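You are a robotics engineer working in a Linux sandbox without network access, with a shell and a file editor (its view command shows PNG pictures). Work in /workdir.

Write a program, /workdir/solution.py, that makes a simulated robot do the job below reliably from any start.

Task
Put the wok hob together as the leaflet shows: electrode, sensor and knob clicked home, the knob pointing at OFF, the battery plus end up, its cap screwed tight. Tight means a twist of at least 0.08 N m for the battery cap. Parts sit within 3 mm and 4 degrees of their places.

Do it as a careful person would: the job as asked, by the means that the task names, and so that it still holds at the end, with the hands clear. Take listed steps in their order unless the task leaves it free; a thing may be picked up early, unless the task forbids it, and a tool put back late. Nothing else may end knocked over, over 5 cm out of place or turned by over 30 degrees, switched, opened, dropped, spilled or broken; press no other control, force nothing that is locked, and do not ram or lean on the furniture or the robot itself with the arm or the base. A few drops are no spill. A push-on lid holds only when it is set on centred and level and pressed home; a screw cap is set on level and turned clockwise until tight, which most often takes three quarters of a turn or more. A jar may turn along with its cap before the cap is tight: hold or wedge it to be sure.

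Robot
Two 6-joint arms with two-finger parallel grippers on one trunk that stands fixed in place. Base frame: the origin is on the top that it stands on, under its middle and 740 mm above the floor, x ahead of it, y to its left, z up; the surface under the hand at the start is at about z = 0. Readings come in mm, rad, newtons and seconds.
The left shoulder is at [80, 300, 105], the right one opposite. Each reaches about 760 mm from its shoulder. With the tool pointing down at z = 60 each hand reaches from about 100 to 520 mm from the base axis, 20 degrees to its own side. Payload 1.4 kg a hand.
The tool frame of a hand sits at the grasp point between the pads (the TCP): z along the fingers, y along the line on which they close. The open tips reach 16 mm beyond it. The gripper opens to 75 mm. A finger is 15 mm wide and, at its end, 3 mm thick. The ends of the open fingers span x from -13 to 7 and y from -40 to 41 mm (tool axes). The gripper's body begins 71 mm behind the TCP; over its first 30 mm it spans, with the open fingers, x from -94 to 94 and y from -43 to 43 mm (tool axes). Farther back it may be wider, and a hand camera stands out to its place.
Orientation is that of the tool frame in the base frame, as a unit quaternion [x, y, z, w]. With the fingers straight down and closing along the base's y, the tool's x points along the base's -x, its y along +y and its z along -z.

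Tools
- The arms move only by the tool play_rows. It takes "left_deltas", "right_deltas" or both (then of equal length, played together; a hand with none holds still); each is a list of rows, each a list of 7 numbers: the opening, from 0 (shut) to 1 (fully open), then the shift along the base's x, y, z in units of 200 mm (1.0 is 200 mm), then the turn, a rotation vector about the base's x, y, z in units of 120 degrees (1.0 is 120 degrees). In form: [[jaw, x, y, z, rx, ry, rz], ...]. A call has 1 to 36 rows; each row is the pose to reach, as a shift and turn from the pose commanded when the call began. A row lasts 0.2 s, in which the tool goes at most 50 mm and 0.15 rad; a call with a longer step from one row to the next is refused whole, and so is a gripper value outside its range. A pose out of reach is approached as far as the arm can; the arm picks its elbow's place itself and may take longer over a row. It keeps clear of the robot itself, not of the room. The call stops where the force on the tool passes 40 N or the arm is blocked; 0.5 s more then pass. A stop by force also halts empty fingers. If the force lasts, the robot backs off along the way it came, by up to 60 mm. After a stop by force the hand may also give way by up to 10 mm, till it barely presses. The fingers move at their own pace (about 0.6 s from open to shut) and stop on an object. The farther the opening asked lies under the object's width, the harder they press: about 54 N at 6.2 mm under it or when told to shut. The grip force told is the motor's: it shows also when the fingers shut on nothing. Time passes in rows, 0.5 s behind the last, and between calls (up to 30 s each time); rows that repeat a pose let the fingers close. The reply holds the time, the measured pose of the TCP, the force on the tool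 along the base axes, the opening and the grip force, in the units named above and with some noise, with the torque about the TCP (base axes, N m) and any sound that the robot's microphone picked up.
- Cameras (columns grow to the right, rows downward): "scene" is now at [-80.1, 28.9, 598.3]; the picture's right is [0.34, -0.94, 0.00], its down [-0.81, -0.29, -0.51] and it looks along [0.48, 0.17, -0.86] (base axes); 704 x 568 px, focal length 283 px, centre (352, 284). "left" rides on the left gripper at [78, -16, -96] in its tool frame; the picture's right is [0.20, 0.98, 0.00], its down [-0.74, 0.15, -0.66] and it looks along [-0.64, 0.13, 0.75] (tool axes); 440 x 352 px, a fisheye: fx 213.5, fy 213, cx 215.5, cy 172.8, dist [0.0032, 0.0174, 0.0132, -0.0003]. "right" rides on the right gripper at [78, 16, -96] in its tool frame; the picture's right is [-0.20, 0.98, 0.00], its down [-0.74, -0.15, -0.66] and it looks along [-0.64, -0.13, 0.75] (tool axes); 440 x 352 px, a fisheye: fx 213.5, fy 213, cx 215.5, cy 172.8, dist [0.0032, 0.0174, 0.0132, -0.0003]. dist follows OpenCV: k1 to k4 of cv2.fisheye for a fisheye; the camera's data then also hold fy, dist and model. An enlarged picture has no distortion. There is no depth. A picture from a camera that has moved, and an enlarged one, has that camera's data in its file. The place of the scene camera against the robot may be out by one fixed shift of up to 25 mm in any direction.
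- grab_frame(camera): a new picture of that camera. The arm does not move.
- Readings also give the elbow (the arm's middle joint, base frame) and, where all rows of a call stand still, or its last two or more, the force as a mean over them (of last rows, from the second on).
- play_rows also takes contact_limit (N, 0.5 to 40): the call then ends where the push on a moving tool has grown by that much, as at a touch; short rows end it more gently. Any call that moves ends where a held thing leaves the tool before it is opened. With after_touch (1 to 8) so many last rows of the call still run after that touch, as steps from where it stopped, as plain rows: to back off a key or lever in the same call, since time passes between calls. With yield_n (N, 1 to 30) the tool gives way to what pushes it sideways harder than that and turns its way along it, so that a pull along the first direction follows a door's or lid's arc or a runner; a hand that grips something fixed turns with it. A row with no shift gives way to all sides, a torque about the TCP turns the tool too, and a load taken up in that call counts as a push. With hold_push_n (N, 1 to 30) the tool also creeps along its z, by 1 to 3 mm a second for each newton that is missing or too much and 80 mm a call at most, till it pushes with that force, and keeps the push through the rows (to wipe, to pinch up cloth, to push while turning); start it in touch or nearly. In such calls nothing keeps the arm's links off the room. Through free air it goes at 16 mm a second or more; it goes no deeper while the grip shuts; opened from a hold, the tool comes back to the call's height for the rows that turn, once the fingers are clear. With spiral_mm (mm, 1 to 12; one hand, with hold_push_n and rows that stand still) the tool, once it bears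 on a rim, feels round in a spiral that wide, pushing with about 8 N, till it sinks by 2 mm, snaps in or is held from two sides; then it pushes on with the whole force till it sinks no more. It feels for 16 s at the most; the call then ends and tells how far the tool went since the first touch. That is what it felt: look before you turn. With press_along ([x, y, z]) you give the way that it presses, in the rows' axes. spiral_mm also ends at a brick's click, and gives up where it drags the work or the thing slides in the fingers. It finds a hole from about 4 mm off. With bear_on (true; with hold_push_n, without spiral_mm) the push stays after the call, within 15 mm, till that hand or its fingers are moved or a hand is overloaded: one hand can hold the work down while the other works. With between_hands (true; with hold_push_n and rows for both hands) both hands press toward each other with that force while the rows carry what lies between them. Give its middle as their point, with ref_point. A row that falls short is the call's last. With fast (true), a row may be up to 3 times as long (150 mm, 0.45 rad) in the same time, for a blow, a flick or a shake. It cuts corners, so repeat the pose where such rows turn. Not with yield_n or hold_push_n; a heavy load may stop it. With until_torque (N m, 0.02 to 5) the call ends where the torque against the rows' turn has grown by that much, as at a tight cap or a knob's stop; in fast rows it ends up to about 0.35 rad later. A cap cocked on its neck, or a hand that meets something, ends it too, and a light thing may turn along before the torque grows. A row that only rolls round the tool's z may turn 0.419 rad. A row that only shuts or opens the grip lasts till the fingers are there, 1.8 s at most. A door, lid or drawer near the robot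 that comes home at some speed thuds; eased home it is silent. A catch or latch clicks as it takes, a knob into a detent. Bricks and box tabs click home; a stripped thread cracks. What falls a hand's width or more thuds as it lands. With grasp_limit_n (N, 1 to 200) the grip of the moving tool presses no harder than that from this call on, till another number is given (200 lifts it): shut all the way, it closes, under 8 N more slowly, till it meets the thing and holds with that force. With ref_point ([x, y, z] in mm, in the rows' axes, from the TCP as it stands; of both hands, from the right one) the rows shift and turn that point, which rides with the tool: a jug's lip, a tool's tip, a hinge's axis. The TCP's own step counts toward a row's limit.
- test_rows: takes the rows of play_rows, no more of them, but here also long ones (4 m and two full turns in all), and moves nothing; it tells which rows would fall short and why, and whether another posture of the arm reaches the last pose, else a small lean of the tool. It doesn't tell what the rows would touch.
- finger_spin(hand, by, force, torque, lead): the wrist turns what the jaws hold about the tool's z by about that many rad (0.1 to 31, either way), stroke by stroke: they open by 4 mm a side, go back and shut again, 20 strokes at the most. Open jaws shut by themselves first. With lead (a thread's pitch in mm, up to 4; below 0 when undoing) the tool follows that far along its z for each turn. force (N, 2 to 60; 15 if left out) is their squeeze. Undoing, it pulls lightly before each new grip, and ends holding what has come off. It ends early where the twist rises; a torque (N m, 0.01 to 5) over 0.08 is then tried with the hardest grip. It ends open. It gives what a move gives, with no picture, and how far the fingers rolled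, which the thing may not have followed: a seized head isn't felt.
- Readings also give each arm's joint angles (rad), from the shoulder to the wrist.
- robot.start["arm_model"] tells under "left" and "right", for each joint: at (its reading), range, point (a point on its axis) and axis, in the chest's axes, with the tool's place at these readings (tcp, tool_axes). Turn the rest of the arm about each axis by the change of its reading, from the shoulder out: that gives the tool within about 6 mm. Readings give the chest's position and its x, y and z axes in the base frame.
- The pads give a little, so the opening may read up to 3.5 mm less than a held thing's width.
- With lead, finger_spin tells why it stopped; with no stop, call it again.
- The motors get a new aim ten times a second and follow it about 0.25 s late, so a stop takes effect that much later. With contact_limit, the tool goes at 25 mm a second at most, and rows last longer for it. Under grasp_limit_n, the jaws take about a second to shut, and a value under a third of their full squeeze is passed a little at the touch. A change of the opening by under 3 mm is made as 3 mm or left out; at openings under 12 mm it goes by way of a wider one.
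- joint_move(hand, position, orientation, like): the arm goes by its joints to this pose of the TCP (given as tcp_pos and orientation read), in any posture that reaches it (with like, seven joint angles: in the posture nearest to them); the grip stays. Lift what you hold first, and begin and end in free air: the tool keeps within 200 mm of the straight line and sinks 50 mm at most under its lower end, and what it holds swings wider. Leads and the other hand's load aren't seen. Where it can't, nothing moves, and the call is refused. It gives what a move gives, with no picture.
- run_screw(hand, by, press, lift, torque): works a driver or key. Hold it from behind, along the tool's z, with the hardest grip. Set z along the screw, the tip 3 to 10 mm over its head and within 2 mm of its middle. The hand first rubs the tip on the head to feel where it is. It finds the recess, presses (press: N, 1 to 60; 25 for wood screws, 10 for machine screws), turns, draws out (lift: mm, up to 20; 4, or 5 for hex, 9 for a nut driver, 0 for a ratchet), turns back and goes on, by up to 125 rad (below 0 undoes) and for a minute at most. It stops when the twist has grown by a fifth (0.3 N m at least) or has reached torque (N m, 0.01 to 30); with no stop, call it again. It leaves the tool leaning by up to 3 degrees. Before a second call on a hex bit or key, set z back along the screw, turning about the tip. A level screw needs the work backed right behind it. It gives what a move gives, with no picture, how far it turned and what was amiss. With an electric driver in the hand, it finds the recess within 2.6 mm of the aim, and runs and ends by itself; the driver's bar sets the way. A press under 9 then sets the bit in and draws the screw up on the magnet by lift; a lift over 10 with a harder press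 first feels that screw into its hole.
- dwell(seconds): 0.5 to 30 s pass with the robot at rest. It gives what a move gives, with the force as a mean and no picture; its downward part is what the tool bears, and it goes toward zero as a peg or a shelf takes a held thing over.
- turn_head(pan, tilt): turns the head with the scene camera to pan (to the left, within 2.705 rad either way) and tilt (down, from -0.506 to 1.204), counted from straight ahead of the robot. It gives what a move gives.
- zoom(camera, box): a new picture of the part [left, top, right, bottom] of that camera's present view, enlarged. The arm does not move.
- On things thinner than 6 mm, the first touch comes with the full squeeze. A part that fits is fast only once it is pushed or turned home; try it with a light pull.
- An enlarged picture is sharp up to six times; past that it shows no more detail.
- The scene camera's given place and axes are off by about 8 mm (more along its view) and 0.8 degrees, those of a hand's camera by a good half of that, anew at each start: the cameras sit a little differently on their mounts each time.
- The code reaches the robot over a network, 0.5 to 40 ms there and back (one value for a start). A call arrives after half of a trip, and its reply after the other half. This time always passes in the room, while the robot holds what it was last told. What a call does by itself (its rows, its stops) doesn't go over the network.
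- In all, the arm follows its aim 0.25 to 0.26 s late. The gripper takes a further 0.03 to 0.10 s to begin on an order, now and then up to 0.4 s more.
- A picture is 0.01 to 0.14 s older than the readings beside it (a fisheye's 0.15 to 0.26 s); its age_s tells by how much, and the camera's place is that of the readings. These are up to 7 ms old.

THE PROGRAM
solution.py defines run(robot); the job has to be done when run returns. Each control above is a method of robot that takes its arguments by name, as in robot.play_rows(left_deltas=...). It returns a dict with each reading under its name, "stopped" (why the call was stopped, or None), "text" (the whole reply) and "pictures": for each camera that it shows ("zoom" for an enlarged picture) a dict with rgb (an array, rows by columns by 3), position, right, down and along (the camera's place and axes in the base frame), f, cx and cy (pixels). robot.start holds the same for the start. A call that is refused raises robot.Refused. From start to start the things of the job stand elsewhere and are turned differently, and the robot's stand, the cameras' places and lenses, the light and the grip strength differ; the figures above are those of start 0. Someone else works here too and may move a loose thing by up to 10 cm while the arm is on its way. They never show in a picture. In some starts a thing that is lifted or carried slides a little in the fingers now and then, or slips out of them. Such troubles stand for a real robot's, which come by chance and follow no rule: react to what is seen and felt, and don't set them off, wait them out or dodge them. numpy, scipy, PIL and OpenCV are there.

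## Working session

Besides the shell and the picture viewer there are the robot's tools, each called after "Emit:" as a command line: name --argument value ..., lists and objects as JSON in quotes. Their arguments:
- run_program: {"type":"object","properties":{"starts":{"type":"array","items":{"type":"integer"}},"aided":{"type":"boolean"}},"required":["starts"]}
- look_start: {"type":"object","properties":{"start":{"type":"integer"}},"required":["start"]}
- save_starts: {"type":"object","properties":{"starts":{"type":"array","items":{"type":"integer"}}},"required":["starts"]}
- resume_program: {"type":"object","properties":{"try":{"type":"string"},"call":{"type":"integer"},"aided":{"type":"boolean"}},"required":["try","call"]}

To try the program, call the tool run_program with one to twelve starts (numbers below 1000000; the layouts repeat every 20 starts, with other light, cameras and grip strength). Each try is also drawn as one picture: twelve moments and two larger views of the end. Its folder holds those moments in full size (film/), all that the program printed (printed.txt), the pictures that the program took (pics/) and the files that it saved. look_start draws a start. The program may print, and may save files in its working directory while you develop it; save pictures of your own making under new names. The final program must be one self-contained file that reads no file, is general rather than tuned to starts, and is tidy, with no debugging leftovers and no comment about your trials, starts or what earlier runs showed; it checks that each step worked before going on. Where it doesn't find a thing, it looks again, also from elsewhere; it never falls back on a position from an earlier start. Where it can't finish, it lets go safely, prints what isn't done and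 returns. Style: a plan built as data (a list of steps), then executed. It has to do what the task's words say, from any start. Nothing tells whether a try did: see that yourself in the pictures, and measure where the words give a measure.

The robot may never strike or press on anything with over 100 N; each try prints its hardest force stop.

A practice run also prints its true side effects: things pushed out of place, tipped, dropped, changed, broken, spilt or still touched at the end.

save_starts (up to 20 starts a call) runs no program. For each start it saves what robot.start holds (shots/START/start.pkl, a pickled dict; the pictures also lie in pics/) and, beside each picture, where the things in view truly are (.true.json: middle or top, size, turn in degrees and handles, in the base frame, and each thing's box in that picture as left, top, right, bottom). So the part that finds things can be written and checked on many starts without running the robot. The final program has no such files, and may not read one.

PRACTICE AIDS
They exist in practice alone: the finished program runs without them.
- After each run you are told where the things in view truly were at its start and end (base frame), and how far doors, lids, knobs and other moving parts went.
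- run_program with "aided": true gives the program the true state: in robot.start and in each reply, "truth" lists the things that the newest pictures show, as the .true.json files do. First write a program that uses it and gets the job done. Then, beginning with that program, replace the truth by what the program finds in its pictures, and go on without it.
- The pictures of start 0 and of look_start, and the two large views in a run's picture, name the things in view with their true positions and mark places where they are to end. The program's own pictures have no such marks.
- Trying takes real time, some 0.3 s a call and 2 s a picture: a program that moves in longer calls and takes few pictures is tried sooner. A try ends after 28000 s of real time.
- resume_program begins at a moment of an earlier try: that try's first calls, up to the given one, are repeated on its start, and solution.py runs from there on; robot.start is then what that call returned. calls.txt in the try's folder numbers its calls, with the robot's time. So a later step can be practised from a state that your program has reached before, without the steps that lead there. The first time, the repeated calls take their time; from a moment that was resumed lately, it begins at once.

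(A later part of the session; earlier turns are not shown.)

```bash
cd /workdir; cat src/c_vision.py src/d_arm.py
```

```text
# ---------------------------------------------------------------- pictures and edge fitting

class View:
    """A picture with its lens; `told` is the camera's pose as read, `T` the best guess of the true one."""

    def __init__(self, picture, camera):
        self.camera = camera
        self.rgb = np.asarray(picture['rgb'], np.float32)
        self.size = np.array(self.rgb.shape[1::-1])
        self.focal = np.array([picture['f'], picture.get('fy', picture['f'])], float)
        self.centre = np.array([picture['cx'], picture['cy']], float) - 0.5
        self.bend = picture.get('dist') if picture.get('model') == 'fisheye' else None
        u, _, vt = np.linalg.svd(np.array([picture['right'], picture['down'], picture['along']], float).T)
        self.T = self.told = pose(u @ vt, picture['position'])
        self.smooth = cv2.GaussianBlur(self.rgb, (0, 0), 0.7)

    def stretch(self, angle):
        return 1 + sum(k * angle ** (2 * i + 2) for i, k in enumerate(self.bend))

    def lens(self, p):
        """Pixels of points given in the camera's frame."""
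        if self.bend is None:
            return p[..., :2] / np.maximum(p[..., 2:], 1e-3) * self.focal + self.centre
        r = norm(p[..., :2], axis=-1, keepdims=True) + 1e-9
        angle = np.arctan2(r, p[..., 2:])
        return p[..., :2] / r * angle * self.stretch(angle) * self.focal + self.centre

    def pixels(self, points):
        return self.lens(apply(inv(self.T), points))

    def rays(self, pixels):
        p = (np.asarray(pixels, float) - self.centre) / self.focal
        ahead = np.ones(p.shape[:-1] + (1,))
        if self.bend is not None:
            angle = r = norm(p, axis=-1, keepdims=True) + 1e-9
            for _ in range(8):
                angle = r / self.stretch(angle)
            p, ahead = p / r * np.sin(angle), np.cos(angle)
        return unit(np.concatenate([p, ahead], -1)) @ self.T[:3, :3].T

    def on_level(self, pixels, height):
        rays, eye = self.rays(pixels), self.T[:3, 3]
        return eye + rays * (height - eye[2]) / np.minimum(rays[..., 2:], -1e-3)

    def shows(self, pixels, margin=3):
        inside = ((pixels > margin) & (pixels < self.size - 1 - margin)).all(-1)
        if self.bend is not None:
            inside &= norm((pixels - self.centre) / self.focal, axis=-1) < 1.02
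        return inside


def sample(image, pixels):
    pixels = np.asarray(pixels, np.float32)
    return cv2.remap(image, pixels[..., 0], pixels[..., 1], cv2.INTER_LINEAR, borderMode=cv2.BORDER_REPLICATE)


class Trace:
    """The edges of some solids that a view shows, and the picture's edges that lie near them."""

    def __init__(self, view, solids, T, blockers=(), spacing=5.0):
        """T and the blockers' poses are in the camera's frame."""
        self.view = view
        eye = inv(T)[:3, 3]
        parts = []
        for solid in solids:
            step = spacing * max(norm(solid.centre - eye), 60) / view.focal[0]
            parts.append(solid.edges(eye, lambda length: int(min(length / step, 30 + length / step / 4, 220) + 0.5)))
        points, along = (np.vstack(v) for v in zip(*parts))
        p = apply(T, points)
        keep = np.flatnonzero(view.shows(view.lens(p)) & (p[:, 2] > 15))
        self.in_frame = len(keep)
        p = p[keep]
        keep = keep[(cast([(solids, T), *blockers], np.zeros(3), unit(p))[0] > norm(p, axis=1) - 0.4)
                    & (norm(np.cross(along[keep] @ T[:3, :3].T, unit(p)), axis=1) > 0.25)]
        self.points, self.along = points[keep], along[keep]
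        self.lay(T)

    def lay(self, T):
        self.at = self.view.lens(apply(T, self.points))
        self.tangent = unit(self.view.lens(apply(T, self.points + 0.05 * self.along)) - self.at)
        self.normal = self.tangent[:, ::-1] * [1, -1]

    def search(self, reach):
        """Finds the strongest picture edges across each model edge, within reach pixels."""
        self.offsets, self.strength = np.zeros((2, len(self.at), 4))
        if not len(self.at):
            return
        steps = np.arange(-int(reach) - 2, int(reach) + 3)
        line = self.at[:, None] + steps[:, None] * self.normal[:, None]
        colour = sum(sample(self.view.smooth, line + k * self.tangent[:, None]) for k in (-1.5, 0, 1.5)) / 3
        slope = norm(colour[:, 2:] - colour[:, :-2], axis=2)
        a, b, c = slope[:, :-2], slope[:, 1:-1], slope[:, 2:]
        contrast = (b - 3) / (colour[:, 2:-2].mean(2) + 50)
        strength = np.where((b > a) & (b >= c) & (contrast > 0.025), contrast / (np.abs(contrast) + 0.12), 0)
        place = steps[2:-2] + 0.5 * (a - c) / np.minimum(a - 2 * b + c, -1e-6)
        best = np.argsort(-strength, axis=1)[:, :4]
        self.strength = np.take_along_axis(strength, best, 1)
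        self.offsets = np.where(self.strength > 0, np.take_along_axis(place, best, 1), 1e3)

    def across(self, T):
        return ((self.view.lens(apply(T, self.points)) - self.at) * self.normal).sum(1)

    def match(self, across, scale):
        """The miss of each edge point against its likeliest picture edge, and the weight of that pairing."""
        miss = self.offsets - across[:, None]
        weight = self.strength / (1 + (miss / scale) ** 2) ** 2
        rows, best = np.arange(len(miss)), weight.argmax(1)
        return miss[rows, best], weight[rows, best]

    def support(self, T, within=1.2):
        """For each edge point, whether the picture has an edge there."""
        self.lay(T)
        self.search(3)
        return ((np.abs(self.offsets) < within) & (self.strength > 0.22)).any(1)

    def slides(self, reach, count=1):
        """The shifts in the picture, up to reach pixels, at which the edges match best."""
        shrink = max(1.0, reach / 30)
        image = cv2.resize(self.view.smooth, None, fx=1 / shrink, fy=1 / shrink, interpolation=cv2.INTER_AREA)
        image = np.log(cv2.GaussianBlur(image, (0, 0), 0.8) + 40)
        gx, gy = cv2.Sobel(image, -1, 1, 0) / 8, cv2.Sobel(image, -1, 0, 1) / 8
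        size = (gx * gx + gy * gy).sum(2) + 0.025 ** 2
        r = int(np.ceil(reach / shrink))
        fields = [np.pad(cv2.GaussianBlur(f.sum(2) / size, (0, 0), 0.8), r + 1)
                  for f in (gx * gx - gy * gy, 2 * gx * gy)]
        score = np.zeros((2 * r + 1, 2 * r + 1), np.float32)
        for (u, v), (nx, ny) in zip(((self.at + 0.5) / shrink).astype(int) + 1, self.normal.astype(np.float32)):
            window = np.s_[v:v + 2 * r + 1, u:u + 2 * r + 1]
            score += (nx * nx - ny * ny) * fields[0][window] + 2 * nx * ny * fields[1][window]
        v, u = np.nonzero(score == cv2.dilate(score, np.ones((5, 5))))
        return [(np.array([u[i], v[i]]) - r) * shrink for i in np.argsort(-score[v, u])[:count]]


@dataclass
class Sight:
    """Solids expected in a view. place(x) is their pose in the camera's frame for the unknowns x."""
    view: View
    solids: list
    place: object
    blockers: object = lambda x: ()
    weight: float = 1.0


@dataclass
class Fit:
    x: np.ndarray
    spread: np.ndarray
    shares: list
    counts: list

    @property
    def share(self):
        """The part of all expected edge points that the pictures bear out."""
        return float(np.dot(self.shares, self.counts) / max(sum(self.counts), 1))


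EDGE_NOISE = 1.0


def fit_edges(sights, prior, start=None, reaches=(10, 5, 3)):
    """Finds the unknowns (zero on average, with covariance or deviations prior) that lay the models on the pictures."""
    prior = np.asarray(prior, float)
    stiffness = np.diag(prior ** -2.0) if prior.ndim == 1 else np.linalg.inv(prior)
    x = np.zeros(len(prior)) if start is None else np.array(start, float)
    for reach in reaches:
        traces = [Trace(s.view, s.solids, s.place(x), s.blockers(x)) for s in sights]
        slopes = []
        for s, trace in zip(sights, traces):
            trace.search(reach)
            slopes.append(np.stack([trace.across(s.place(x + step)) for step in 1e-5 * np.eye(len(x))], 1) / 1e-5)
        step = np.zeros(len(x))
        for scale in np.geomspace(0.6 * reach, max(0.8, 0.2 * reach), 8):
            A, b = stiffness.copy(), -stiffness @ (x + step)
            for s, trace, J in zip(sights, traces, slopes):
                miss, weight = trace.match(J @ step, scale)
                weight = weight * s.weight / EDGE_NOISE ** 2
                A, b = A + J.T @ (J * weight[:, None]), b + J.T @ (weight * miss)
            step += np.linalg.solve(A, b)
        x = x + step
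    found = [trace.support(s.place(x)) for s, trace in zip(sights, traces)]
    return Fit(x, np.linalg.inv(A), [f.mean() if len(f) else 0.0 for f in found], [len(f) for f in found])


# ---------------------------------------------------------------- arms

class Trouble(Exception):
    """A step that didn't work out."""


def link(axis, angle, shift):
    """Poses that shift and then turn about one of their own axes, for an array of angles."""
    T = np.zeros(np.shape(angle) + (4, 4))
    i, j = (axis + 1) % 3, (axis + 2) % 3
    T[..., axis, axis] = T[..., 3, 3] = 1
    T[..., i, i] = T[..., j, j] = np.cos(angle)
    T[..., j, i], T[..., i, j], T[..., :3, 3] = np.sin(angle), -np.sin(angle), shift
    return T


def place(frames, points):
    """The points as carried by each of many frames."""
    return np.asarray(points, float) @ np.swapaxes(frames[..., :3, :3], -1, -2) + frames[..., None, :3, 3]


class Kinematics:
    """An arm's links, and the errors between its readings and its true pose, learnt from its camera's views."""

    JOINTS, AXES = [0, 1, 3, 4, 5, 6], (2, 1, 1, 1, 0, 2)
    SHOULDER, UPPER, FORE, WRIST, TOOL = (20, 0, 105), 264, (-60, 0, 245.1), 74.1, np.array([44.1, 0, 166.25])
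    MASSES = ((1, 1.47, (0, 0, 132)), (2, 0.98, (-30, 0, 122)), (3, 0.47, (-28, 0, 52)), (4, 0.4, (0, 0, 35)),
              (5, 0.75, (9, 0, 71)))
    BASE, ZERO, SAG, MOUNT = (slice(i, i + 6) for i in range(0, 24, 6))

    def __init__(self, hand, start):
        self.hand, self.side = hand, 1 if hand == 'right' else -1
        model = start['arm_model'][hand]
        self.low, self.high = np.array(model['range'])[self.JOINTS].T
        self.foot = np.array([*model['point'][0][:2], 0.0])
        self.signs = np.array([self.side, 1, 1, 1, self.side, self.side])
        self.told_mount = inv(self.told_pose(start)) @ View(start['pictures'][hand], hand).told
        self.stand = np.eye(4)
        self.usual = np.zeros(24)
        self.usual[self.SAG] = np.array([0.04, 0.04, 0.02, 0.25, 0.25, 0.25]) * DEG
        self.doubt = np.diag(np.r_[20, 20, 4, np.array([0.5, 0.8, 1, 0.7, 0.6, 1, 3, 2, 1.5]) * DEG,
                                   np.array([0.01, 0.03, 0.05, 0.15, 0.2, 0.2]) * DEG,
                                   5, 5, 5, np.full(3, 0.7 * DEG)] ** 2)
        self.errors, self.spread, self.fixes = self.usual.copy(), self.doubt, []

    def told_pose(self, reading):
        return pose(Rotation.from_quat(reading[self.hand + '_orientation']).as_matrix(), reading[self.hand + '_tcp_pos'])

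    def chain(self, q, T=np.eye(4)):
        """The frames of the six links and of the tool, for one or many sets of joint angles."""
        angles = (q - [0, 0, 0, 0, np.pi / 2, 0]) * self.signs
        frames = []
        for i, shift in enumerate((self.foot, self.SHOULDER, Z * self.UPPER, self.FORE, Z * self.WRIST, 0)):
            T = T @ link(self.AXES[i], angles[..., i], shift)
            frames.append(T)
        return frames + [T @ pose(p=self.TOOL)]

    def jacobian(self, frames):
        axes = np.array([f[:3, a] for f, a in zip(frames, self.AXES)]) * self.signs[:, None]
        return np.vstack([np.cross(axes, [frames[6][:3, 3] - f[:3, 3] for f in frames[:6]]).T, axes.T])

    def weight_torque(self, q):
        frames, torque = self.chain(q), np.zeros(np.shape(q))
        for k, mass, centre in self.MASSES:
            centre = place(frames[k], [centre])[..., 0, :]
            for i in range(1, k + 1):
                arm, axis = centre - frames[i][..., :3, 3], frames[i][..., :3, self.AXES[i]]
                torque[..., i] += 0.00981 * mass * (arm[..., 0] * axis[..., 1] - arm[..., 1] * axis[..., 0])
        return torque * self.signs

    def base(self, errors=None):
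        """The robot's base frame in the world, as this arm has it."""
        errors = self.errors if errors is None else errors
        return self.stand @ pose(p=self.foot) @ nudge(errors[self.BASE]) @ pose(p=-self.foot)

    def frames(self, q, errors=None, torque=None):
        """The true frames in the world for joint angles as read."""
        errors = self.errors if errors is None else errors
        torque = self.weight_torque(q) if torque is None else torque
        return self.chain(q + errors[self.ZERO] + errors[self.SAG] * torque, self.base(errors))

    def mount(self, errors=None):
        return self.told_mount @ nudge((self.errors if errors is None else errors)[self.MOUNT])

    def ideal_joints(self, T):
        R = T[..., :3, :3]
        wrist = T[..., :3, 3] - R @ self.TOOL - self.foot
        yaw = np.arctan2(wrist[..., 1], wrist[..., 0])
        R = link(2, -yaw, 0)[..., :3, :3] @ R
        pitch = np.arctan2(R[..., 0, 2], R[..., 2, 2]) % (2 * np.pi)
        out = np.hypot(wrist[..., 0], wrist[..., 1]) - self.SHOULDER[0] - self.WRIST * np.sin(pitch)
        up = wrist[..., 2] - self.SHOULDER[2] - self.WRIST * np.cos(pitch)
        fore = norm(self.FORE)
        with np.errstate(invalid='ignore'):
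            bend = np.arccos((out ** 2 + up ** 2 - self.UPPER ** 2 - fore ** 2) / (2 * self.UPPER * fore))
        lift = np.arctan2(out, up) - np.arctan2(fore * np.sin(bend), self.UPPER + fore * np.cos(bend))
        elbow = bend - np.arctan2(self.FORE[0], self.FORE[2])
        angles = [yaw, lift, elbow, pitch - lift - elbow, -np.arcsin(np.clip(R[..., 1, 2], -1, 1)),
                  np.arctan2(R[..., 1, 0], R[..., 1, 1])]
        return np.stack(angles, -1) * self.signs + [0, 0, 0, 0, np.pi / 2, 0]

    def joints(self, T):
        """The readings at which the tool truly has the world pose T; not a number where it is out of reach."""
        q = self.ideal_joints(inv(self.base()) @ T) - self.errors[self.ZERO]
        return q - self.errors[self.SAG] * self.weight_torque(q)

    def slack(self, q):
        """How far the joints are from their stops and from a straight elbow."""
        low = np.maximum(self.low, [-9, -9, 0.45, -9, 0.25, -9])
        high = np.minimum(self.high, [9, 9, 9, 9, np.pi - 0.25, 9])
        return np.nan_to_num(np.minimum(q - low, high - q).min(-1), nan=-1.0)

    def camera_slopes(self, q):
        """The camera's poses at the joint angles q, and how they change, in their own frames, with each error."""
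        torque = self.weight_torque(q)
        poses = [self.frames(q, e, torque)[6] @ self.mount(e) for e in self.errors + 1e-6 * np.eye(25, 24, -1)]
        change = np.linalg.inv(poses[0]) @ np.array(poses[1:]) / 1e-6
        return poses[0], np.moveaxis(change[..., (0, 1, 2, 2, 0, 1), (3, 3, 3, 1, 2, 0)], 0, -1)

    def learn(self):
        """Fits the errors to all camera poses measured so far; poses that disagree with the rest count less."""
        q, seen, weights = (np.array(v) for v in zip(*self.fixes))
        stiffness = np.linalg.inv(self.doubt)
        for turn in range(4):
            poses, J = self.camera_slopes(q)
            miss = np.array([gap(np.eye(4), inv(a) @ b) for a, b in zip(poses, seen)])
            trust = 1 / (1 + (turn > 1) * np.einsum('ni,nij,nj->n', miss, weights, miss) / 20)
            JW = np.swapaxes(J, 1, 2) @ (weights * trust[:, None, None])
            self.spread = np.linalg.inv(stiffness + (JW @ J).sum(0))
            self.errors = self.errors + self.spread @ (np.einsum('nij,nj->i', JW, miss)
                                                       - stiffness @ (self.errors - self.usual))


class Arm(Kinematics):
    """An arm's state, its bulk and its moves."""

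    # Balls that cover the links: link, first centre, last centre, number, radius.
    LINK_BALLS = ((0, (5, 0, 25), (15, 0, 105), 3, 47), (1, (0, 0, 50), (0, 0, 170), 4, 30),
                  (1, (0, 0, 210), (0, 0, 264), 2, 48), (2, (-55, 0, 55), (-60, 0, 245), 6, 37),
                  (3, (-65, 0, 35), (-70, 0, 74), 2, 42), (5, (0, 0, 0), (0, 0, 50), 3, 34))

    def __init__(self, link_to, hand, start):
        super().__init__(hand, start)
        self.link = link_to
        self.aim, self.jaw = self.told_pose(start), FULL_OPENING
        self.load = None
        self.radii = np.concatenate([[r] * n for *_, n, r in self.LINK_BALLS])
        self.skins = {}
        for fine, tip, rest in ((True, 4, 12), (False, 14, 26)):
            stalk = np.linspace((-20, 0, -135), apply(self.told_mount, -12 * Z), 7)
            self.skins[fine] = (np.vstack([skin(FINGER[:1], tip), skin(FINGER[1:], rest)]),
                                np.vstack([skin(PALM[:1], 1.4 * rest), stalk,
                                           apply(self.told_mount, skin([CAMERA_CASE], rest))]))

    def read(self, name):
        return self.link.reading[f'{self.hand}_{name}']

    @property
    def opening(self):
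        return float(self.read('opening'))

    @property
    def q(self):
        """The joint angles as read, sharpened by the finer reading of the tool's place."""
        q = np.array(self.read('joint angles'))[self.JOINTS]
        frames = self.chain(q)
        J, weight = self.jacobian(frames), np.repeat([0.1, 0.0007], 3) ** -2
        miss = gap(frames[6], self.told_pose(self.link.reading))
        return q + np.linalg.solve(J.T @ (J * weight[:, None]) + np.eye(6) / 0.0004 ** 2, J.T @ (weight * miss))

    @property
    def tool(self):
        return self.frames(self.q)[6]

    def balls(self, frames):
        return np.concatenate([place(frames[k], np.linspace(a, b, n)) for k, a, b, n, _ in self.LINK_BALLS], -2)

    def hand_points(self, opening, fine):
        finger, rest = self.skins[fine]
        return np.vstack([apply(T, finger) for T in finger_poses(opening)] + [rest])

    def gripper(self, tool):
        return [(FINGER, tool @ T) for T in finger_poses(self.opening)] + [(PALM, tool)]

    def bulk(self):
        """The arm as things that hide others from a camera."""
        frames = self.frames(self.q)
        things = [([CAMERA_CASE], frames[6] @ self.mount())] + self.gripper(frames[6])
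        for k, a, b, _, r in self.LINK_BALLS[:-1]:
            way = np.subtract(b, a)
            things.append(([tube(0, 0.9 * r, -0.7 * r, norm(way) + 0.7 * r, None)],
                           frames[k] @ pose(rot(swing(Z, unit(way))), a)))
        return things

    def play(self, poses, **options):
        """Plays tool poses given in the frame of the readings. Tells why the arm was stopped, if it was."""
        for i in range(0, len(poses), 36):
            rows = [[self.jaw / FULL_OPENING, *gap(self.aim, T) / np.repeat([200, 120 * DEG], 3)]
                    for T in poses[i:i + 36]]
            reply = self.link.call('play_rows', **{self.hand + '_deltas': np.array(rows).tolist()}, **options)
            if reply['stopped']:
                self.aim = self.told_pose(reply)
                return reply['stopped']
            self.aim = poses[i:i + 36][-1]
        return None

    def follow(self, corners, pace=1.0, rest=1, **options):
        """Goes straight, in joint angles, through the corners, easing in and out."""
        corners = np.array([self.ideal_joints(self.aim), *corners])
        if not np.isfinite(corners[0]).all():
            corners[0] = self.q
        way = np.vstack([np.linspace(a, b, 24, endpoint=False) for a, b in zip(corners, corners[1:])] + [corners[-1]])
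        poses = self.chain(way)[6]
        steps = [gap(a, b) for a, b in zip(poses, poses[1:])]
        rows = np.cumsum([0] + [max(norm(s[:3]) / 42, norm(s[3:]) / 0.13) / pace + 1e-9 for s in steps])
        count = int(np.ceil(rows[-1] + min(rows[-1], 2)))
        speed = np.minimum(np.minimum(np.arange(count), np.arange(count)[::-1]) + 1, 3)
        marks = np.cumsum(speed) / speed.sum() * rows[-1]
        poses = list(self.chain(np.stack([np.interp(marks, rows, a) for a in way.T], 1))[6])
        return self.play(poses + poses[-1:] * rest, **options)

    def grip(self, opening, **options):
        self.jaw = float(np.clip(opening, 0, FULL_OPENING))
        return self.play([self.aim] * 2, **options)
```

```bash
cd /workdir; cat src/e_cell.py src/y_dev.py dev/lib.py dev/hobfit.py dev/mk.sh dev/e5.py
```

```text
# ---------------------------------------------------------------- the work cell: moving about and looking

class Link:
    """Passes calls to the robot and keeps its latest readings."""

    def __init__(self, robot):
        self.robot, self.reading = robot, robot.start

    def call(self, name, **arguments):
        try:
            reply = getattr(self.robot, name)(**arguments)
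        except self.robot.Refused as refusal:
            raise Trouble(f'{name} was refused: {refusal}') from None
        if 'left_tcp_pos' in reply:
            self.reading = reply
        return reply


WORLD = np.eye(4)
POSTURE_NOISE = np.diag(np.repeat([0.35, 0.08 * DEG], 3) ** 2)


class Cell:
    """The two arms, the three cameras and what stands between them."""

    def __init__(self, robot):
        self.link = Link(robot)
        self.arms = {hand: Arm(self.link, hand, robot.start) for hand in ('left', 'right')}
        self.lenses = {name: View(picture, name) for name, picture in robot.start['pictures'].items()}
        self.parts = {}

    def other(self, arm):
        return next(a for a in self.arms.values() if a is not arm)

    def things(self, but=()):
        return [(HOB + BOARD, WORLD)] + [(p.solids, p.T) for p in self.parts.values()
                                         if p.T is not None and p not in but]

    # ------------------------------------------------------------ free moves

    def room(self, arm, frames, points, but=(), enough=30.0):
        """The free room around the arm and the given points of its hand: to the things, and to the robot itself."""
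        balls, hand = arm.balls(frames), place(frames[6], points)
        things = self.things(but) + [(KEEP_CLEAR, WORLD)]
        outer, radii = balls[:, 3:], arm.radii[3:]
        to_things = np.minimum(np.minimum(distance(things, hand, enough), hand[..., 2]).min(1),
                               (np.minimum(distance(things, outer, enough + 50), outer[..., 2]) - radii).min(1))
        hand = place(frames[6], arm.hand_points(FULL_OPENING, False)[::2])
        other = self.other(arm)
        theirs = other.frames(other.q)
        mast = apply(arm.base(), np.linspace((20, 0, 20), (-120, 0, 560), 12))
        fixed = np.vstack([other.balls(theirs), mast, apply(theirs[6], other.hand_points(other.opening, False)[::4])])
        sizes = np.r_[other.radii, [50] * len(mast), [15] * (len(fixed) - len(mast) - len(other.radii))]

        def apart(a, a_size, b, b_size):
            square = (a * a).sum(-1)[..., :, None] + (b * b).sum(-1)[..., None, :] - 2 * a @ np.swapaxes(b, -1, -2)
            return (np.sqrt(np.abs(square)) - np.reshape(a_size, (-1, 1)) - b_size).min((-1, -2))

        to_robot = np.min([apart(hand, 0, balls[:, :13], arm.radii[:13]), apart(hand, 0, fixed, sizes),
                           apart(balls[:, 15:], arm.radii[15:], balls[:, :7], arm.radii[:7]),
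                           apart(outer, radii, fixed, sizes)], 0)
        return to_things, to_robot

    def route(self, arm, goal, opening):
        """Corners of a clear way to the joint angles goal, or None."""
        start, points = arm.q, arm.hand_points(opening, False)
        if arm.load is not None:
            points = np.vstack([points, apply(arm.load.in_hand, arm.load.points)])

        def room(q):
            return np.minimum(*self.room(arm, arm.frames(q), points, [arm.load]))

        ends = np.array([start, goal])
        end_room, end_places = room(ends), place(arm.frames(ends)[6], points[::20])

        def clear(a, b):
            q = np.linspace(a, b, int(np.abs(b - a) @ [550, 550, 450, 250, 200, 130] / 25) + 2)
            away = norm(place(arm.frames(q)[6], points[::20])[:, None] - end_places, axis=-1).min(-1)
            return (room(q) > np.minimum(22, (end_room - 3 + 0.15 * away).min(1))).all()

        if clear(start, goal):
            return [goal]

        def raised(q):
            T = arm.frames(q)[6]
            outward = np.cross(unit((T[:3, 3] - apply(arm.base(), arm.foot)) * [1, 1, 0]), Z)
            found = [arm.joints(moved(T, Z * up, outward * lean * DEG))
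                     for up, lean in ((40, 0), (40, 10), (90, 0), (90, 20), (160, 10), (160, 35))]
            return [[]] + [[r] for r in found if arm.slack(r) > 0.02 and clear(q, r)]

        def length(way):
            return sum(np.abs(b - a) @ [1.3, 1.3, 1.1, 1, 1, 0.8] for a, b in zip(way, way[1:]))

        pairs = list(itertools.product(raised(start), raised(goal)))
        half = (start + goal) / 2
        middles = [[np.array([half[0], lift, elbow, 1.0, np.pi / 2, half[5]])]
                   for lift, elbow in ((0.0, 1.4), (-0.4, 1.8), (-0.2, 1.3))]
        middles += [[np.array([q[0], -0.2, 1.4, 1.0, np.pi / 2, q[5]]) for q in ends]]
        for group in ([[]], middles):
            for way in sorted(([start, *a, *m, *b, goal] for a, b in pairs for m in group), key=length)[:50]:
                if all(clear(a, b) for a, b in zip(way, way[1:])):
                    return way[1:]
        return None

    def travel(self, arm, goal, opening=None):
        """Takes the arm through free air to the joint angles goal."""
        way = self.route(arm, goal, max(arm.opening, opening or 0))
        if way is None:
            raise Trouble(f'the {arm.hand} arm has no clear way')
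        if opening is not None:
            arm.jaw = opening
        stop = arm.follow(way, pace=1.0 if arm.load is None else 0.8, rest=2)
        if stop:
            raise Trouble(f'the {arm.hand} arm was stopped: {stop}')

    def park(self, arm):
        goal = np.array([-0.75, -0.25, 1.45, 1.2, np.pi / 2, 0])
        if np.abs(arm.q - goal).max() > 0.1:
            self.travel(arm, goal)

    # ------------------------------------------------------------ pictures

    def camera_pose(self, camera):
        return self.lenses[camera].T if camera == 'scene' else self.arms[camera].tool @ self.arms[camera].mount()

    def look(self, camera, points=None, margin=0.0):
        """A picture, enlarged around the points and margin mm more if any are given. None if they are out of view."""
        lens = self.lenses[camera]
        lens.T = self.camera_pose(camera)
        if points is None:
            picture = self.link.call('grab_frame', camera=camera)['pictures'][camera]
        else:
            points = np.reshape(points, (-1, 3))
            pixels = lens.pixels(points)
            if not lens.shows(pixels).any():
                return None
            low, high = np.maximum(pixels.min(0), 0), np.minimum(pixels.max(0), lens.size)
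            shape = lens.size / lens.size[0] if camera == 'scene' else np.ones(2)
            extra = 2 * margin * lens.focal[0] / norm(points.mean(0) - lens.T[:3, 3])
            widest = lens.size[0] if camera == 'scene' else 250
            size = shape * np.clip(((high - low + extra) / shape).max(), lens.size[0] / 6, widest)
            low = np.clip((low + high - size) / 2, 0, lens.size - size)
            picture = self.link.call('zoom', camera=camera, box=np.r_[low, low + size].tolist())['pictures']['zoom']
        view = View(picture, camera)
        view.T = lens.T
        view.robot = [thing for arm in self.arms.values() for thing in arm.bulk()]
        return view

    def landmarks(self, views, T, solids=HOB + BOARD):
        """Sights of the hob for views of one camera whose pose is T, nudged by the first six unknowns."""
        def blockers(view):
            return lambda x: [(s, inv(T @ nudge(x)) @ P) for s, P in view.robot + self.things()[1:]]

        return [Sight(view, solids, lambda x: inv(T @ nudge(x)), blockers(view)) for view in views]

    def find_camera(self, views, doubt):
        """Fits the pose of a camera to the hob in its views, searching as widely as the doubt asks."""
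        T, first = views[0].T, views[0]
        start = np.zeros(6)
        off = np.sqrt(np.trace(doubt[3:, 3:]) + np.trace(doubt[:3, :3]) / norm(T[:3, 3] - 72 * Z) ** 2)
        if off * first.focal[0] > 4:
            tries = []
            for roll in (0, -3 * DEG, 3 * DEG) if off > 2 * DEG else (0,):
                sight, = self.landmarks([first], T @ pose(rot(Z * roll)))
                trace = Trace(first, HOB, sight.place(start), sight.blockers(start))
                if len(trace.at) < 30:
                    continue
                middle = trace.at.mean(0)
                for shift in trace.slides(min(2.5 * off, 0.25) * first.focal[0], 2):
                    turn = T[:3, :3].T @ swing(first.rays(middle + shift), first.rays(middle)) + Z * roll
                    tries.append(fit_edges(self.landmarks([first], T), doubt, np.r_[0, 0, 0, turn], (14, 8, 4)))
            if tries:
                start = max(tries, key=lambda fit: fit.share).x
        return fit_edges(self.landmarks(views, T), doubt, start, (8, 4, 3))

    def take_bearings(self, arm, views):
        """Learns the arm's errors from views of the hob that its camera has just taken."""
        q = arm.q
        J = arm.camera_slopes(q)[1]
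        doubt = 4 * (J @ arm.spread @ J.T + POSTURE_NOISE)
        fit = self.find_camera(views, doubt)
        note('bearings', arm.hand, fit.share, fit.counts, fit.x[:3], fit.x[3:] / DEG)  # dev
        if fit.share < 0.6 or sum(fit.counts) < 80:
            return False
        known = np.linalg.inv(fit.spread)
        alone = np.linalg.inv(known - 0.999 * np.linalg.inv(doubt))
        arm.fixes.append((q, views[0].T @ nudge(alone @ known @ fit.x), np.linalg.inv(alone + POSTURE_NOISE)))
        arm.learn()
        for view in views:
            view.T = view.T @ nudge(fit.x)
        return True

    # ------------------------------------------------------------ getting to know the place

    def raise_arms(self):
        """Lifts both hands from where they start and swings them out of the head camera's view."""
        for arm in self.arms.values():
            up = arm.ideal_joints(moved(arm.aim, (-10, 0, 150), -32 * DEG * Y))
            arm.follow([up, np.array([-0.75, -0.25, 1.45, 1.2, np.pi / 2, 0])])

    def find_hob(self):
        """Finds the hob with the head camera, which fixes the world frame and that camera's true pose in it."""
        for pan in (0.15, 0.6, -0.35):
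            self.link.call('turn_head', pan=pan, tilt=1.0)
            view = self.lenses['scene'] = View(self.link.call('grab_frame', camera='scene')['pictures']['scene'], 'scene')
            view.robot, tries = [], []
            doubt = np.diag(np.repeat([25, 1.5 * DEG], 3) ** 2)
            for y, yaw in itertools.product(range(-150, 400, 130), (0, -8 * DEG, 8 * DEG)):
                hob = pose(rot(Z * yaw), (370, y, 0))
                trace = Trace(view, HOB, inv(view.told) @ hob, spacing=3)
                if len(trace.at) > 50:
                    at = view.pixels(apply(hob, 72 * Z)) + trace.slides(0.11 * view.focal[0])[0]
                    hob[:2, 3] = view.on_level(at, 72)[:2]
                    T = inv(hob) @ view.told
                    fit = fit_edges(self.landmarks([view], T, HOB), doubt, reaches=(10, 6, 3, 3))
                    tries.append((fit.share, T @ nudge(fit.x)))
            for _, view.T in sorted(tries, key=lambda t: -t[0])[:3]:
                views = [self.look('scene', HOB[0].corners, 15)]
                if views[0] is None:
                    continue
                views[0].robot = []
                fit = self.find_camera(views, doubt / 9)
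                note('hob', fit.share, [round(t[0], 2) for t in tries])  # dev
                if fit.share < 0.75:
                    continue
                view.T = views[0].T = view.T @ nudge(fit.x)
                stand = view.T @ inv(view.told)
                R = rot(Z * heading(stand[:3, 0]))
                for arm in self.arms.values():
                    arm.stand = pose(R, (view.T[:3, 3] - R @ view.told[:3, 3]) * [1, 1, 0])
                views += [self.look('scene', [(x, y, 0) for x in (-170, 170) for y in ys])
                          for ys in ((100, 420), (-420, -100))]
                fit = fit_edges(self.landmarks([v for v in views if v], view.T), doubt / 25, reaches=(6, 4, 3))
                view.T = view.T @ nudge(fit.x)
                note('scene', fit.shares, fit.x[:3], fit.x[3:] / DEG, inv(arm.stand)[:3, 3])  # dev
                return
        raise Trouble('the hob is not in sight')

    def viewpoints(self, arm, target, distances, heights, lowest):
        """Joint angles at which the hand's camera sees the target above its fingertips, with the hand in free air."""
        poses = []
        for far, height, side, roll in itertools.product(distances, heights, range(0, 360, 20), range(0, 360, 30)):
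            R = rot(Z * side * DEG) @ rot(Y * (90 + height) * DEG) @ rot(Z * roll * DEG)
            poses.append(pose(R @ rot(-20 * DEG * X), target - far * R[:, 2]))
        q = arm.joints(np.array(poses) @ inv(arm.mount()))
        q = q[arm.slack(q) > 0.1]
        frames, points = arm.frames(q), arm.hand_points(FULL_OPENING, False)
        free = np.minimum(*self.room(arm, frames, points, enough=45)) > 40
        return q[free & (place(frames[6], points)[..., 2].min(1) > lowest) & (frames[6][:, 2, 2] < -0.3)]

    def calibrate(self, arm):
        """Shows the hob to the hand's camera from the postures that tell most about the arm's errors."""
        options = self.viewpoints(arm, np.array([0, 0, 72.0]), (230, 290, 360), (30, 45, 60, 75), 150)
        noise = 4 * POSTURE_NOISE
        for _ in range(12):
            poses, J = arm.camera_slopes(options)
            gain = np.linalg.slogdet(J @ arm.spread @ np.swapaxes(J, 1, 2) + noise)[1]
            if not arm.fixes:
                gain = poses[:, 2, 3] / 30
            best = np.argmax(gain - 0.8 * norm(options - arm.q, axis=1))
            q, options = options[best], np.delete(options, best, 0)
            if self.route(arm, q, FULL_OPENING) is None:
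                continue
            self.travel(arm, q)
            views = [self.look(arm.hand), self.look(arm.hand, HOB[0].corners)]
            self.take_bearings(arm, [v for v in views if v])
            if len(arm.fixes) >= 7:
                note('errors', arm.errors[:3], arm.errors[3:18] / DEG, arm.errors[18:21], arm.errors[21:] / DEG)  # dev
                return
        raise Trouble(f'the {arm.hand} camera does not make out the hob')


import time as _time, pickle as _pickle
_T0=_time.time(); _LOG=dict(calls=[],views=[],notes=[]); _CELL=[]
def note(*a):
    with np.printoptions(precision=2,suppress=True,linewidth=250):
        s=' '.join(f'{x:.2f}' if isinstance(x,(float,np.floating)) else str(x) for x in a)
    s=f"[{_time.time()-_T0:.0f}s c{len(_LOG['calls'])} v{len(_LOG['views'])}] "+s
    _LOG['notes'].append(s)
    if _CELL: open('notes.txt','a').write(s+'\n')
    else: print(s)
def _hook():
    call,look,init=Link.call,Cell.look,Cell.__init__
    def call2(self,name,**kw):
        t=_time.time(); r=call(self,name,**kw)
        _LOG['calls'].append(dict(name=name,kw=kw,wall=_time.time()-t,r={k:v for k,v in r.items() if k!='pictures'}))
        if r.get('pictures'): self.lastpic=list(r['pictures'].values())[-1]
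        if r.get('truth'): self.truth={**getattr(self,'truth',{}),**{t['name']:t for t in r['truth']}}
        extra=[l for l in r['text'].split('\n') if not l.startswith(('time','left_','right_','left joints','right joints','chest','head')) and 'times; it has' not in l and l!='taken' and l.strip()]
        if extra or r.get('stopped'): note('   >',name,r.get('stopped'),extra)
        return r
    def look2(self,camera,*a,**kw):
        v=look(self,camera,*a,**kw)
        if v is not None:
            p=dict(self.link.lastpic); p['rgb']=cv2.imencode('.png',np.asarray(p['rgb']))[1]
            v.id=len(_LOG['views'])
            _LOG['views'].append(dict(pic=p,cam=camera,T=v.T.copy(),call=len(_LOG['calls']),tag=getattr(self,'tag',''),parts={k:None if x.T is None else x.T.copy() for k,x in self.parts.items()},
              arms={h:dict(q=x.q,tool=x.tool,opening=x.opening,errors=x.errors.copy(),stand=x.stand,mount=x.mount(),load=x.load and (x.load.name,x.load.in_hand.copy())) for h,x in self.arms.items()}))
        return v
    def init2(self,robot):
        init(self,robot)
        if type(robot).__name__=='Robot': _CELL.append(self)
        _LOG['start']=robot.start; self.link.truth={t['name']:t for t in robot.start.get('truth') or []}
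    Link.call,Cell.look,Cell.__init__=call2,look2,init2
_hook()
def _save():
    if _CELL: _LOG['fixes']={h:a.fixes for h,a in _CELL[0].arms.items()}
    note('wall in calls',sum(c['wall'] for c in _LOG['calls']),'cpu',_time.process_time())
    _pickle.dump(_LOG,open('log.pkl','wb'))
import glob,os,pickle,time
for _f in sorted(glob.glob('/workdir/src/[a-y]_*.py')): exec(compile(open(_f).read(),_f,'exec'))
from mont import mont
np.set_printoptions(precision=2,suppress=True,linewidth=200)
def load(pat): return pickle.load(open(sorted(glob.glob(f'/workdir/runs/{pat}/log.pkl'))[-1],'rb'))
def overlay(view,things,up=1,crop=None,blockers=(),col=(0,255,0)):
    im=cv2.resize(view.rgb.astype(np.uint8),None,fx=up,fy=up,interpolation=cv2.INTER_CUBIC)
    C=inv(view.T); al=[(s,C@T) for s,T in list(things)+list(blockers)]
    for s,T in things:
        t=Trace(view,s,C@T,al,spacing=4)
        if not len(t.at): continue
        ok=t.support(C@T)
        for (u,v),o in zip((t.at+.5)*up-.5,ok):
            u,v=int(round(u)),int(round(v)); im[v:v+1+(up>1),u:u+1+(up>1)]=col if o else (255,0,255)
    if crop is not None: im=im[int(crop[1]*up):int(crop[3]*up),int(crop[0]*up):int(crop[2]*up)]
    return im
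def getview(L,i):
    d=L['views'][i]; p=dict(d['pic']); p['rgb']=cv2.imdecode(p['rgb'],1); v=View(p,d['cam']); v.T=d['T'].copy(); v.d=d; v.id=i; return v
def img(L,i): return cv2.imdecode(L['views'][i]['pic']['rgb'],1)
def upright(v,im=None):
    im=v.rgb.astype(np.uint8) if im is None else im
    c=v.T[:3,3]+150*v.rays(v.size/2); d=v.pixels(c+Z)-v.pixels(c); a=np.degrees(np.arctan2(d[0],-d[1])); h,w=im.shape[:2]
    return cv2.warpAffine(im,cv2.getRotationMatrix2D((w/2,h/2),a,1),(w,h))
def ortho(v,o,ex,ey,xr,yr,s=5,step=10):
    xs=np.arange(xr[0],xr[1],1/s); ys=np.arange(yr[1],yr[0],-1/s)
    P=o+xs[None,:,None]*ex+ys[:,None,None]*ey
    im=sample(v.rgb,v.pixels(P)); im=(255*(im/255)**.7).astype(np.uint8); g=im.copy()
    for x in range(int(np.ceil(xr[0]/step))*step,xr[1],step): cv2.line(g,(int((x-xr[0])*s),0),(int((x-xr[0])*s),9999),(0,255,255),1)
    for y in range(int(np.ceil(yr[0]/step))*step,yr[1],step): cv2.line(g,(0,int((yr[1]-y)*s)),(9999,int((yr[1]-y)*s)),(0,255,255),1)
    im=cv2.addWeighted(im,.75,g,.25,0)
    for x in range(int(np.ceil(xr[0]/step))*step,xr[1],step): cv2.putText(im,str(x),(int((x-xr[0])*s)+1,10),0,.33,(255,255,0))
    for y in range(int(np.ceil(yr[0]/step))*step,yr[1],step): cv2.putText(im,str(y),(0,int((yr[1]-y)*s)-1),0,.33,(255,255,0))
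    return im
from lib import *
G=dict(hx=138,zb=26,px=35,py=0,pr=83.5,pr2=80,pz1=74,pz2=78,br=23,bi=15.4,bz=92,bf=78,ex=-8.8,ey=43.8,er=7.5,ei=3.6,ez=88,sx=-8.8,sy=-43.8,sr=7.7,si=4.5,sz=88,kx=-100,ky=-75,kr=4,kz=94,nx=-100,ny=75,nr=10.6,ni=8,nz=83,wx=155,wy=400,wz=12)
def hob(g):
    g=type('G',(),g)
    tube=lambda i,o,z0,z1,at:Lathe([(i,z0),(o,z0),(o,z1),(i,z1)],'m',at)
    return [box((-g.hx,g.hx),(-125,125),(g.zb,72),'case'),
      Lathe([(0,72),(g.pr,72),(g.pr,g.pz1),(g.pr2,g.pz2),(0,g.pz2)],'m',(g.px,g.py)),
      tube(g.bi,g.br,g.pz2,g.bz,(g.px,g.py)),tube(g.ei,g.er,g.pz2,g.ez,(g.ex,g.ey)),tube(g.si,g.sr,g.pz2,g.sz,(g.sx,g.sy)),
      tube(0,g.kr,72,g.kz,(g.kx,g.ky)),tube(g.ni,g.nr,72,g.nz,(g.nx,g.ny)),box((-g.wx,g.wx),(-g.wy,g.wy),(g.wz-12,g.wz),'wood')]
def locate(v,S,reach=9*DEG):
    best=None; T0=v.T
    for roll in (0,-3,3):
        T1=T0@nudge([0,0,0,0,0,roll*DEG]); tr=Trace(v,S,inv(T1))
        if len(tr.at)<30: return None
        m=tr.at.mean(0)
        for s in tr.slides(reach*v.focal[0],1):
            v.T=T1; T2=moved(T1,turn=swing(v.rays(m+s),v.rays(m)))
            f=fit_edges([Sight(v,S,lambda x:inv(T2@nudge(x)))],[15]*3+[3*DEG]*3,reaches=(16,8,4,3))
            if best is None or f.share>best[0].share: best=f,T2@nudge(f.x)
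    v.T=best[1]; return best[0]
def shapefit(views,make,g,keys,sig=2.,iters=(6,4,3,3),post=None):
    for reach in iters:
        S=make(g); A=np.eye(len(keys))/sig**2; b=np.zeros(len(keys)); 
        Sd=[make({**g,k:g[k]+1e-3}) for k in keys]; back=[]
        for v in views:
            C=inv(v.T); eye=v.T[:3,3]; rec=[]
            def pts(S,first):
                it=iter(rec); out=[]
                for s in S:
                    st=4*max(norm(s.centre-eye),60)/v.focal[0]
                    def cnt(l):
                        if first: rec.append(int(min(l/st,40+l/st/4,220)+.5)); return rec[-1]
                        return next(it)
                    out.append(s.edges(eye,cnt))
                return [np.vstack(a) for a in zip(*out)]
            P,Al=pts(S,True); p=apply(C,P)
            k=v.shows(v.lens(p))&(p[:,2]>15)&(cast([(S,C)]+getattr(v,'block',[]),np.zeros(3),unit(p))[0]>norm(p,axis=1)-.4)
            t=Trace.__new__(Trace); t.view=v; t.points=P[k]; t.along=Al[k]; t.lay(C); t.search(reach)
            Jp=np.stack([t.across(inv(v.T@nudge(s))) for s in 1e-5*np.eye(6)],1)/1e-5
            Jg=np.stack([((v.lens(apply(C,pts(s,False)[0][k]))-t.at)*t.normal).sum(1)/1e-3 for s in Sd],1)
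            m,w=t.match(np.zeros(len(t.at)),max(.8,reach*.3))
            d=inv(getattr(v,'T0',v.T))@v.T; d=np.r_[d[:3,3],rotvec(d[:3,:3])]; W=np.diag(np.array(getattr(v,'sig',[10]*3+[.05]*3))**-2.)
            App=Jp.T@(Jp*w[:,None])+W; Apg=Jp.T@(Jg*w[:,None]); bp=Jp.T@(w*m)-W@d; Ai=np.linalg.inv(App)
            A+=Jg.T@(Jg*w[:,None])-Apg.T@Ai@Apg; b+=Jg.T@(w*m)-Apg.T@Ai@bp; back.append((v,Ai,Apg,bp))
        dg=np.linalg.solve(A,b)
        for v,Ai,Apg,bp in back: v.T=v.T@nudge(Ai@(bp-Apg@dg))
        g={**g,**{k:g[k]+d for k,d in zip(keys,dg)}}
    sd=np.sqrt(np.diag(np.linalg.inv(A)))
    print(', '.join(f'{k}={g[k]:.2f}({s:.2f})' for k,s in zip(keys,sd)))
    return g
if __name__=='__main__':
    S=hob(G); V=[]
    for run,y0 in (('004_start2',80),('004_start10',30)):
        L=load(run)
        for p in L['pics']:
            if p['tag']=='fish': continue
            v=View(p,p['cam']); v.told=v.T=pose(p=(-372,-y0,0))@v.T; v.run=run; v.state=p['state']; v.y0=y0
            t=time.time(); f=locate(v,S)
            if f: v.fit=f; V.append(v)
    good=[v for v in V if v.fit.share>.35]
    g=shapefit(good,hob,G,list(G),iters=(8,6,5,4,3,3,3))
    S=hob(g)
    for v in V:
        v.T=v.told; v.fit=locate(v,S)
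    g=shapefit([v for v in V if v.fit.share>.65],hob,g,list(G),iters=(4,3,3,3))
    print([round(v.fit.share,2) for v in V])
    for v in V[:0]: d=gap(v.told,v.T); print(v.camera,round(v.fit.share,2),v.fit.counts,d[:3].round(1),(d[3:]/DEG).round(1))
    pickle.dump((g,[dict(cam=v.camera,run=v.run,state=v.state,y0=v.y0,T=v.T,told=v.told,share=v.fit.share,cov=v.fit.spread) for v in V]),open('hob.pkl','wb'))
    mont([overlay(V[i],[(hob(g),np.eye(4))],up=1 if i==1 else 1.4) for i in (30,35,77)])
#!/bin/bash
cat /workdir/src/[a-y]_*.py $1 > /workdir/solution.py
def run(robot):
    c=Cell(robot)
    try:
        c.raise_arms(); c.find_hob()
        for a in c.arms.values():
            c.calibrate(a); c.park(a)
        L,R=c.arms['left'],c.arms['right']
        tr=c.link.truth; W=np.array([372,tr['flame ring']['centre'][1]+338,0.])
        class P: pass
        for n,t in tr.items():
            if 'size' in t and max(t['size'])<190 and n!='red tape gun':
                p=P(); p.solids=[tube(0,t['size'][0]/2,0,t['foot_top_z'][1],None)]; p.T=pose(p=(np.array(t['centre'])-W)*[1,1,0]); c.parts[n]=p
        for a,names in ((R,['inner flame cover','inner flame crown','spark electrode','flame sensor']),):
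            for n in names:
                if isinstance(n,str): ctr=np.array(tr[n]['centre'])-W; rad=max(tr[n]['size'])*.55+4
                else: ctr=np.array([*n,84.]); rad=27 if n==BURNER else 16
                for hs in ((8,12,16,22,28),(40,50,60,70)):
                    d=max(135,rad*2.4)
                    poses=[]
                    for far,height,side,roll in itertools.product((d,d+25,d+50,d+90),hs,range(0,360,15),range(0,360,30)):
                        Q=rot(Z*side*DEG)@rot(Y*(90+height)*DEG)@rot(Z*roll*DEG); poses.append((pose(Q@rot(-28*DEG*X),ctr-far*Q[:,2]),far/40+(height/4 if height<40 else 0)))
                    q=a.joints(np.array([p[0] for p in poses])@inv(a.mount())); k=a.slack(q)>.08; q=q[k]; cost=np.array([p[1] for p in poses])[k]
                    k=np.minimum(*c.room(a,a.frames(q),a.hand_points(75,False)))>14; q=q[k]; cost=cost[k]+norm(q-a.q,axis=1); note(n,len(q))
                    for i in np.argsort(cost)[:60]:
                        eye=(a.frames(q[i])[6]@a.mount())[:3,3]
                        if isinstance(n,str) and cast(c.things([c.parts[n]])+[(KEEP_CLEAR,WORLD)],eye,unit(ctr-eye)[None])[0][0]<norm(ctr-eye)-5: continue
                        if c.route(a,q[i],75) is None: continue
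                        c.travel(a,q[i]); c.tag='fish'; c.take_bearings(a,[c.look(a.hand)]); c.tag=n; c.look(a.hand,ctr,rad); break
                    else: note('no view',n,hs)
            c.park(a)
            for n in names:
                c.tag=n
                if isinstance(n,str): c.look('scene',np.array(tr[n]['centre'])-W,max(tr[n]['size'])*.6)
        # gripper seen by other hand
        ctr=apply(R.base(),[300,-20,330.])
        e=unit(c.lenses['scene'].T[:3,3]-ctr); zt=unit(np.cross(e,Z)); zt*=np.sign(zt[1])
        for xt,op in ((e,30),(np.cross(e,zt),0),(-e,30)):
            T=pose(np.array([xt,np.cross(zt,xt),zt]).T,ctr); q=R.joints(T); note(q,R.slack(q))
            if R.slack(q)<0: q=np.clip(q,R.low+.03,R.high-.03)
            c.travel(R,q,op); c.tag='grip'
            c.look('scene',apply(R.tool,(-10,0,-60)),100);c.look('scene',apply(R.tool,(-10,0,-10)),35)
        for a in (R,L):
            if a is L: c.park(R); c.travel(L,L.fixes[0][0])
            else: c.travel(R,R.fixes[0][0])
            for op in (75,50,25,0):
                a.grip(op); c.tag='self'; c.look(a.hand,apply(a.tool,[(0,s*(op/2+10),z) for s in (-1,1) for z in (20,-40)]),5)
        # stiffness
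        a=L
        for Rm in (rot(Z*-60*DEG)@rot(Y*150*DEG), rot(Z*-60*DEG)@rot(Y*170*DEG)@rot(X*30*DEG)):
            c.travel(a,a.joints(pose(Rm,(-90,10,130))),0)
            a.follow([a.joints(pose(Rm,(-90,10,92)))],pace=.3)
            for k in range(16):
                a.play([moved(a.aim,-Z*(1.5 if k<8 else 3))]*4)
                fr=a.chain(a.q); tau=a.jacobian(fr).T@np.r_[np.array(a.read('force'))/1000,a.read('ft_torque')]
                note('press',a.tool[:3,3],np.array(a.read('force')),(a.q-a.ideal_joints(a.aim))*1000,tau)
                if a.read('force')[2]>22: break
            a.follow([a.joints(pose(Rm,(-90,10,130)))],pace=.3)
    finally: _save()
```

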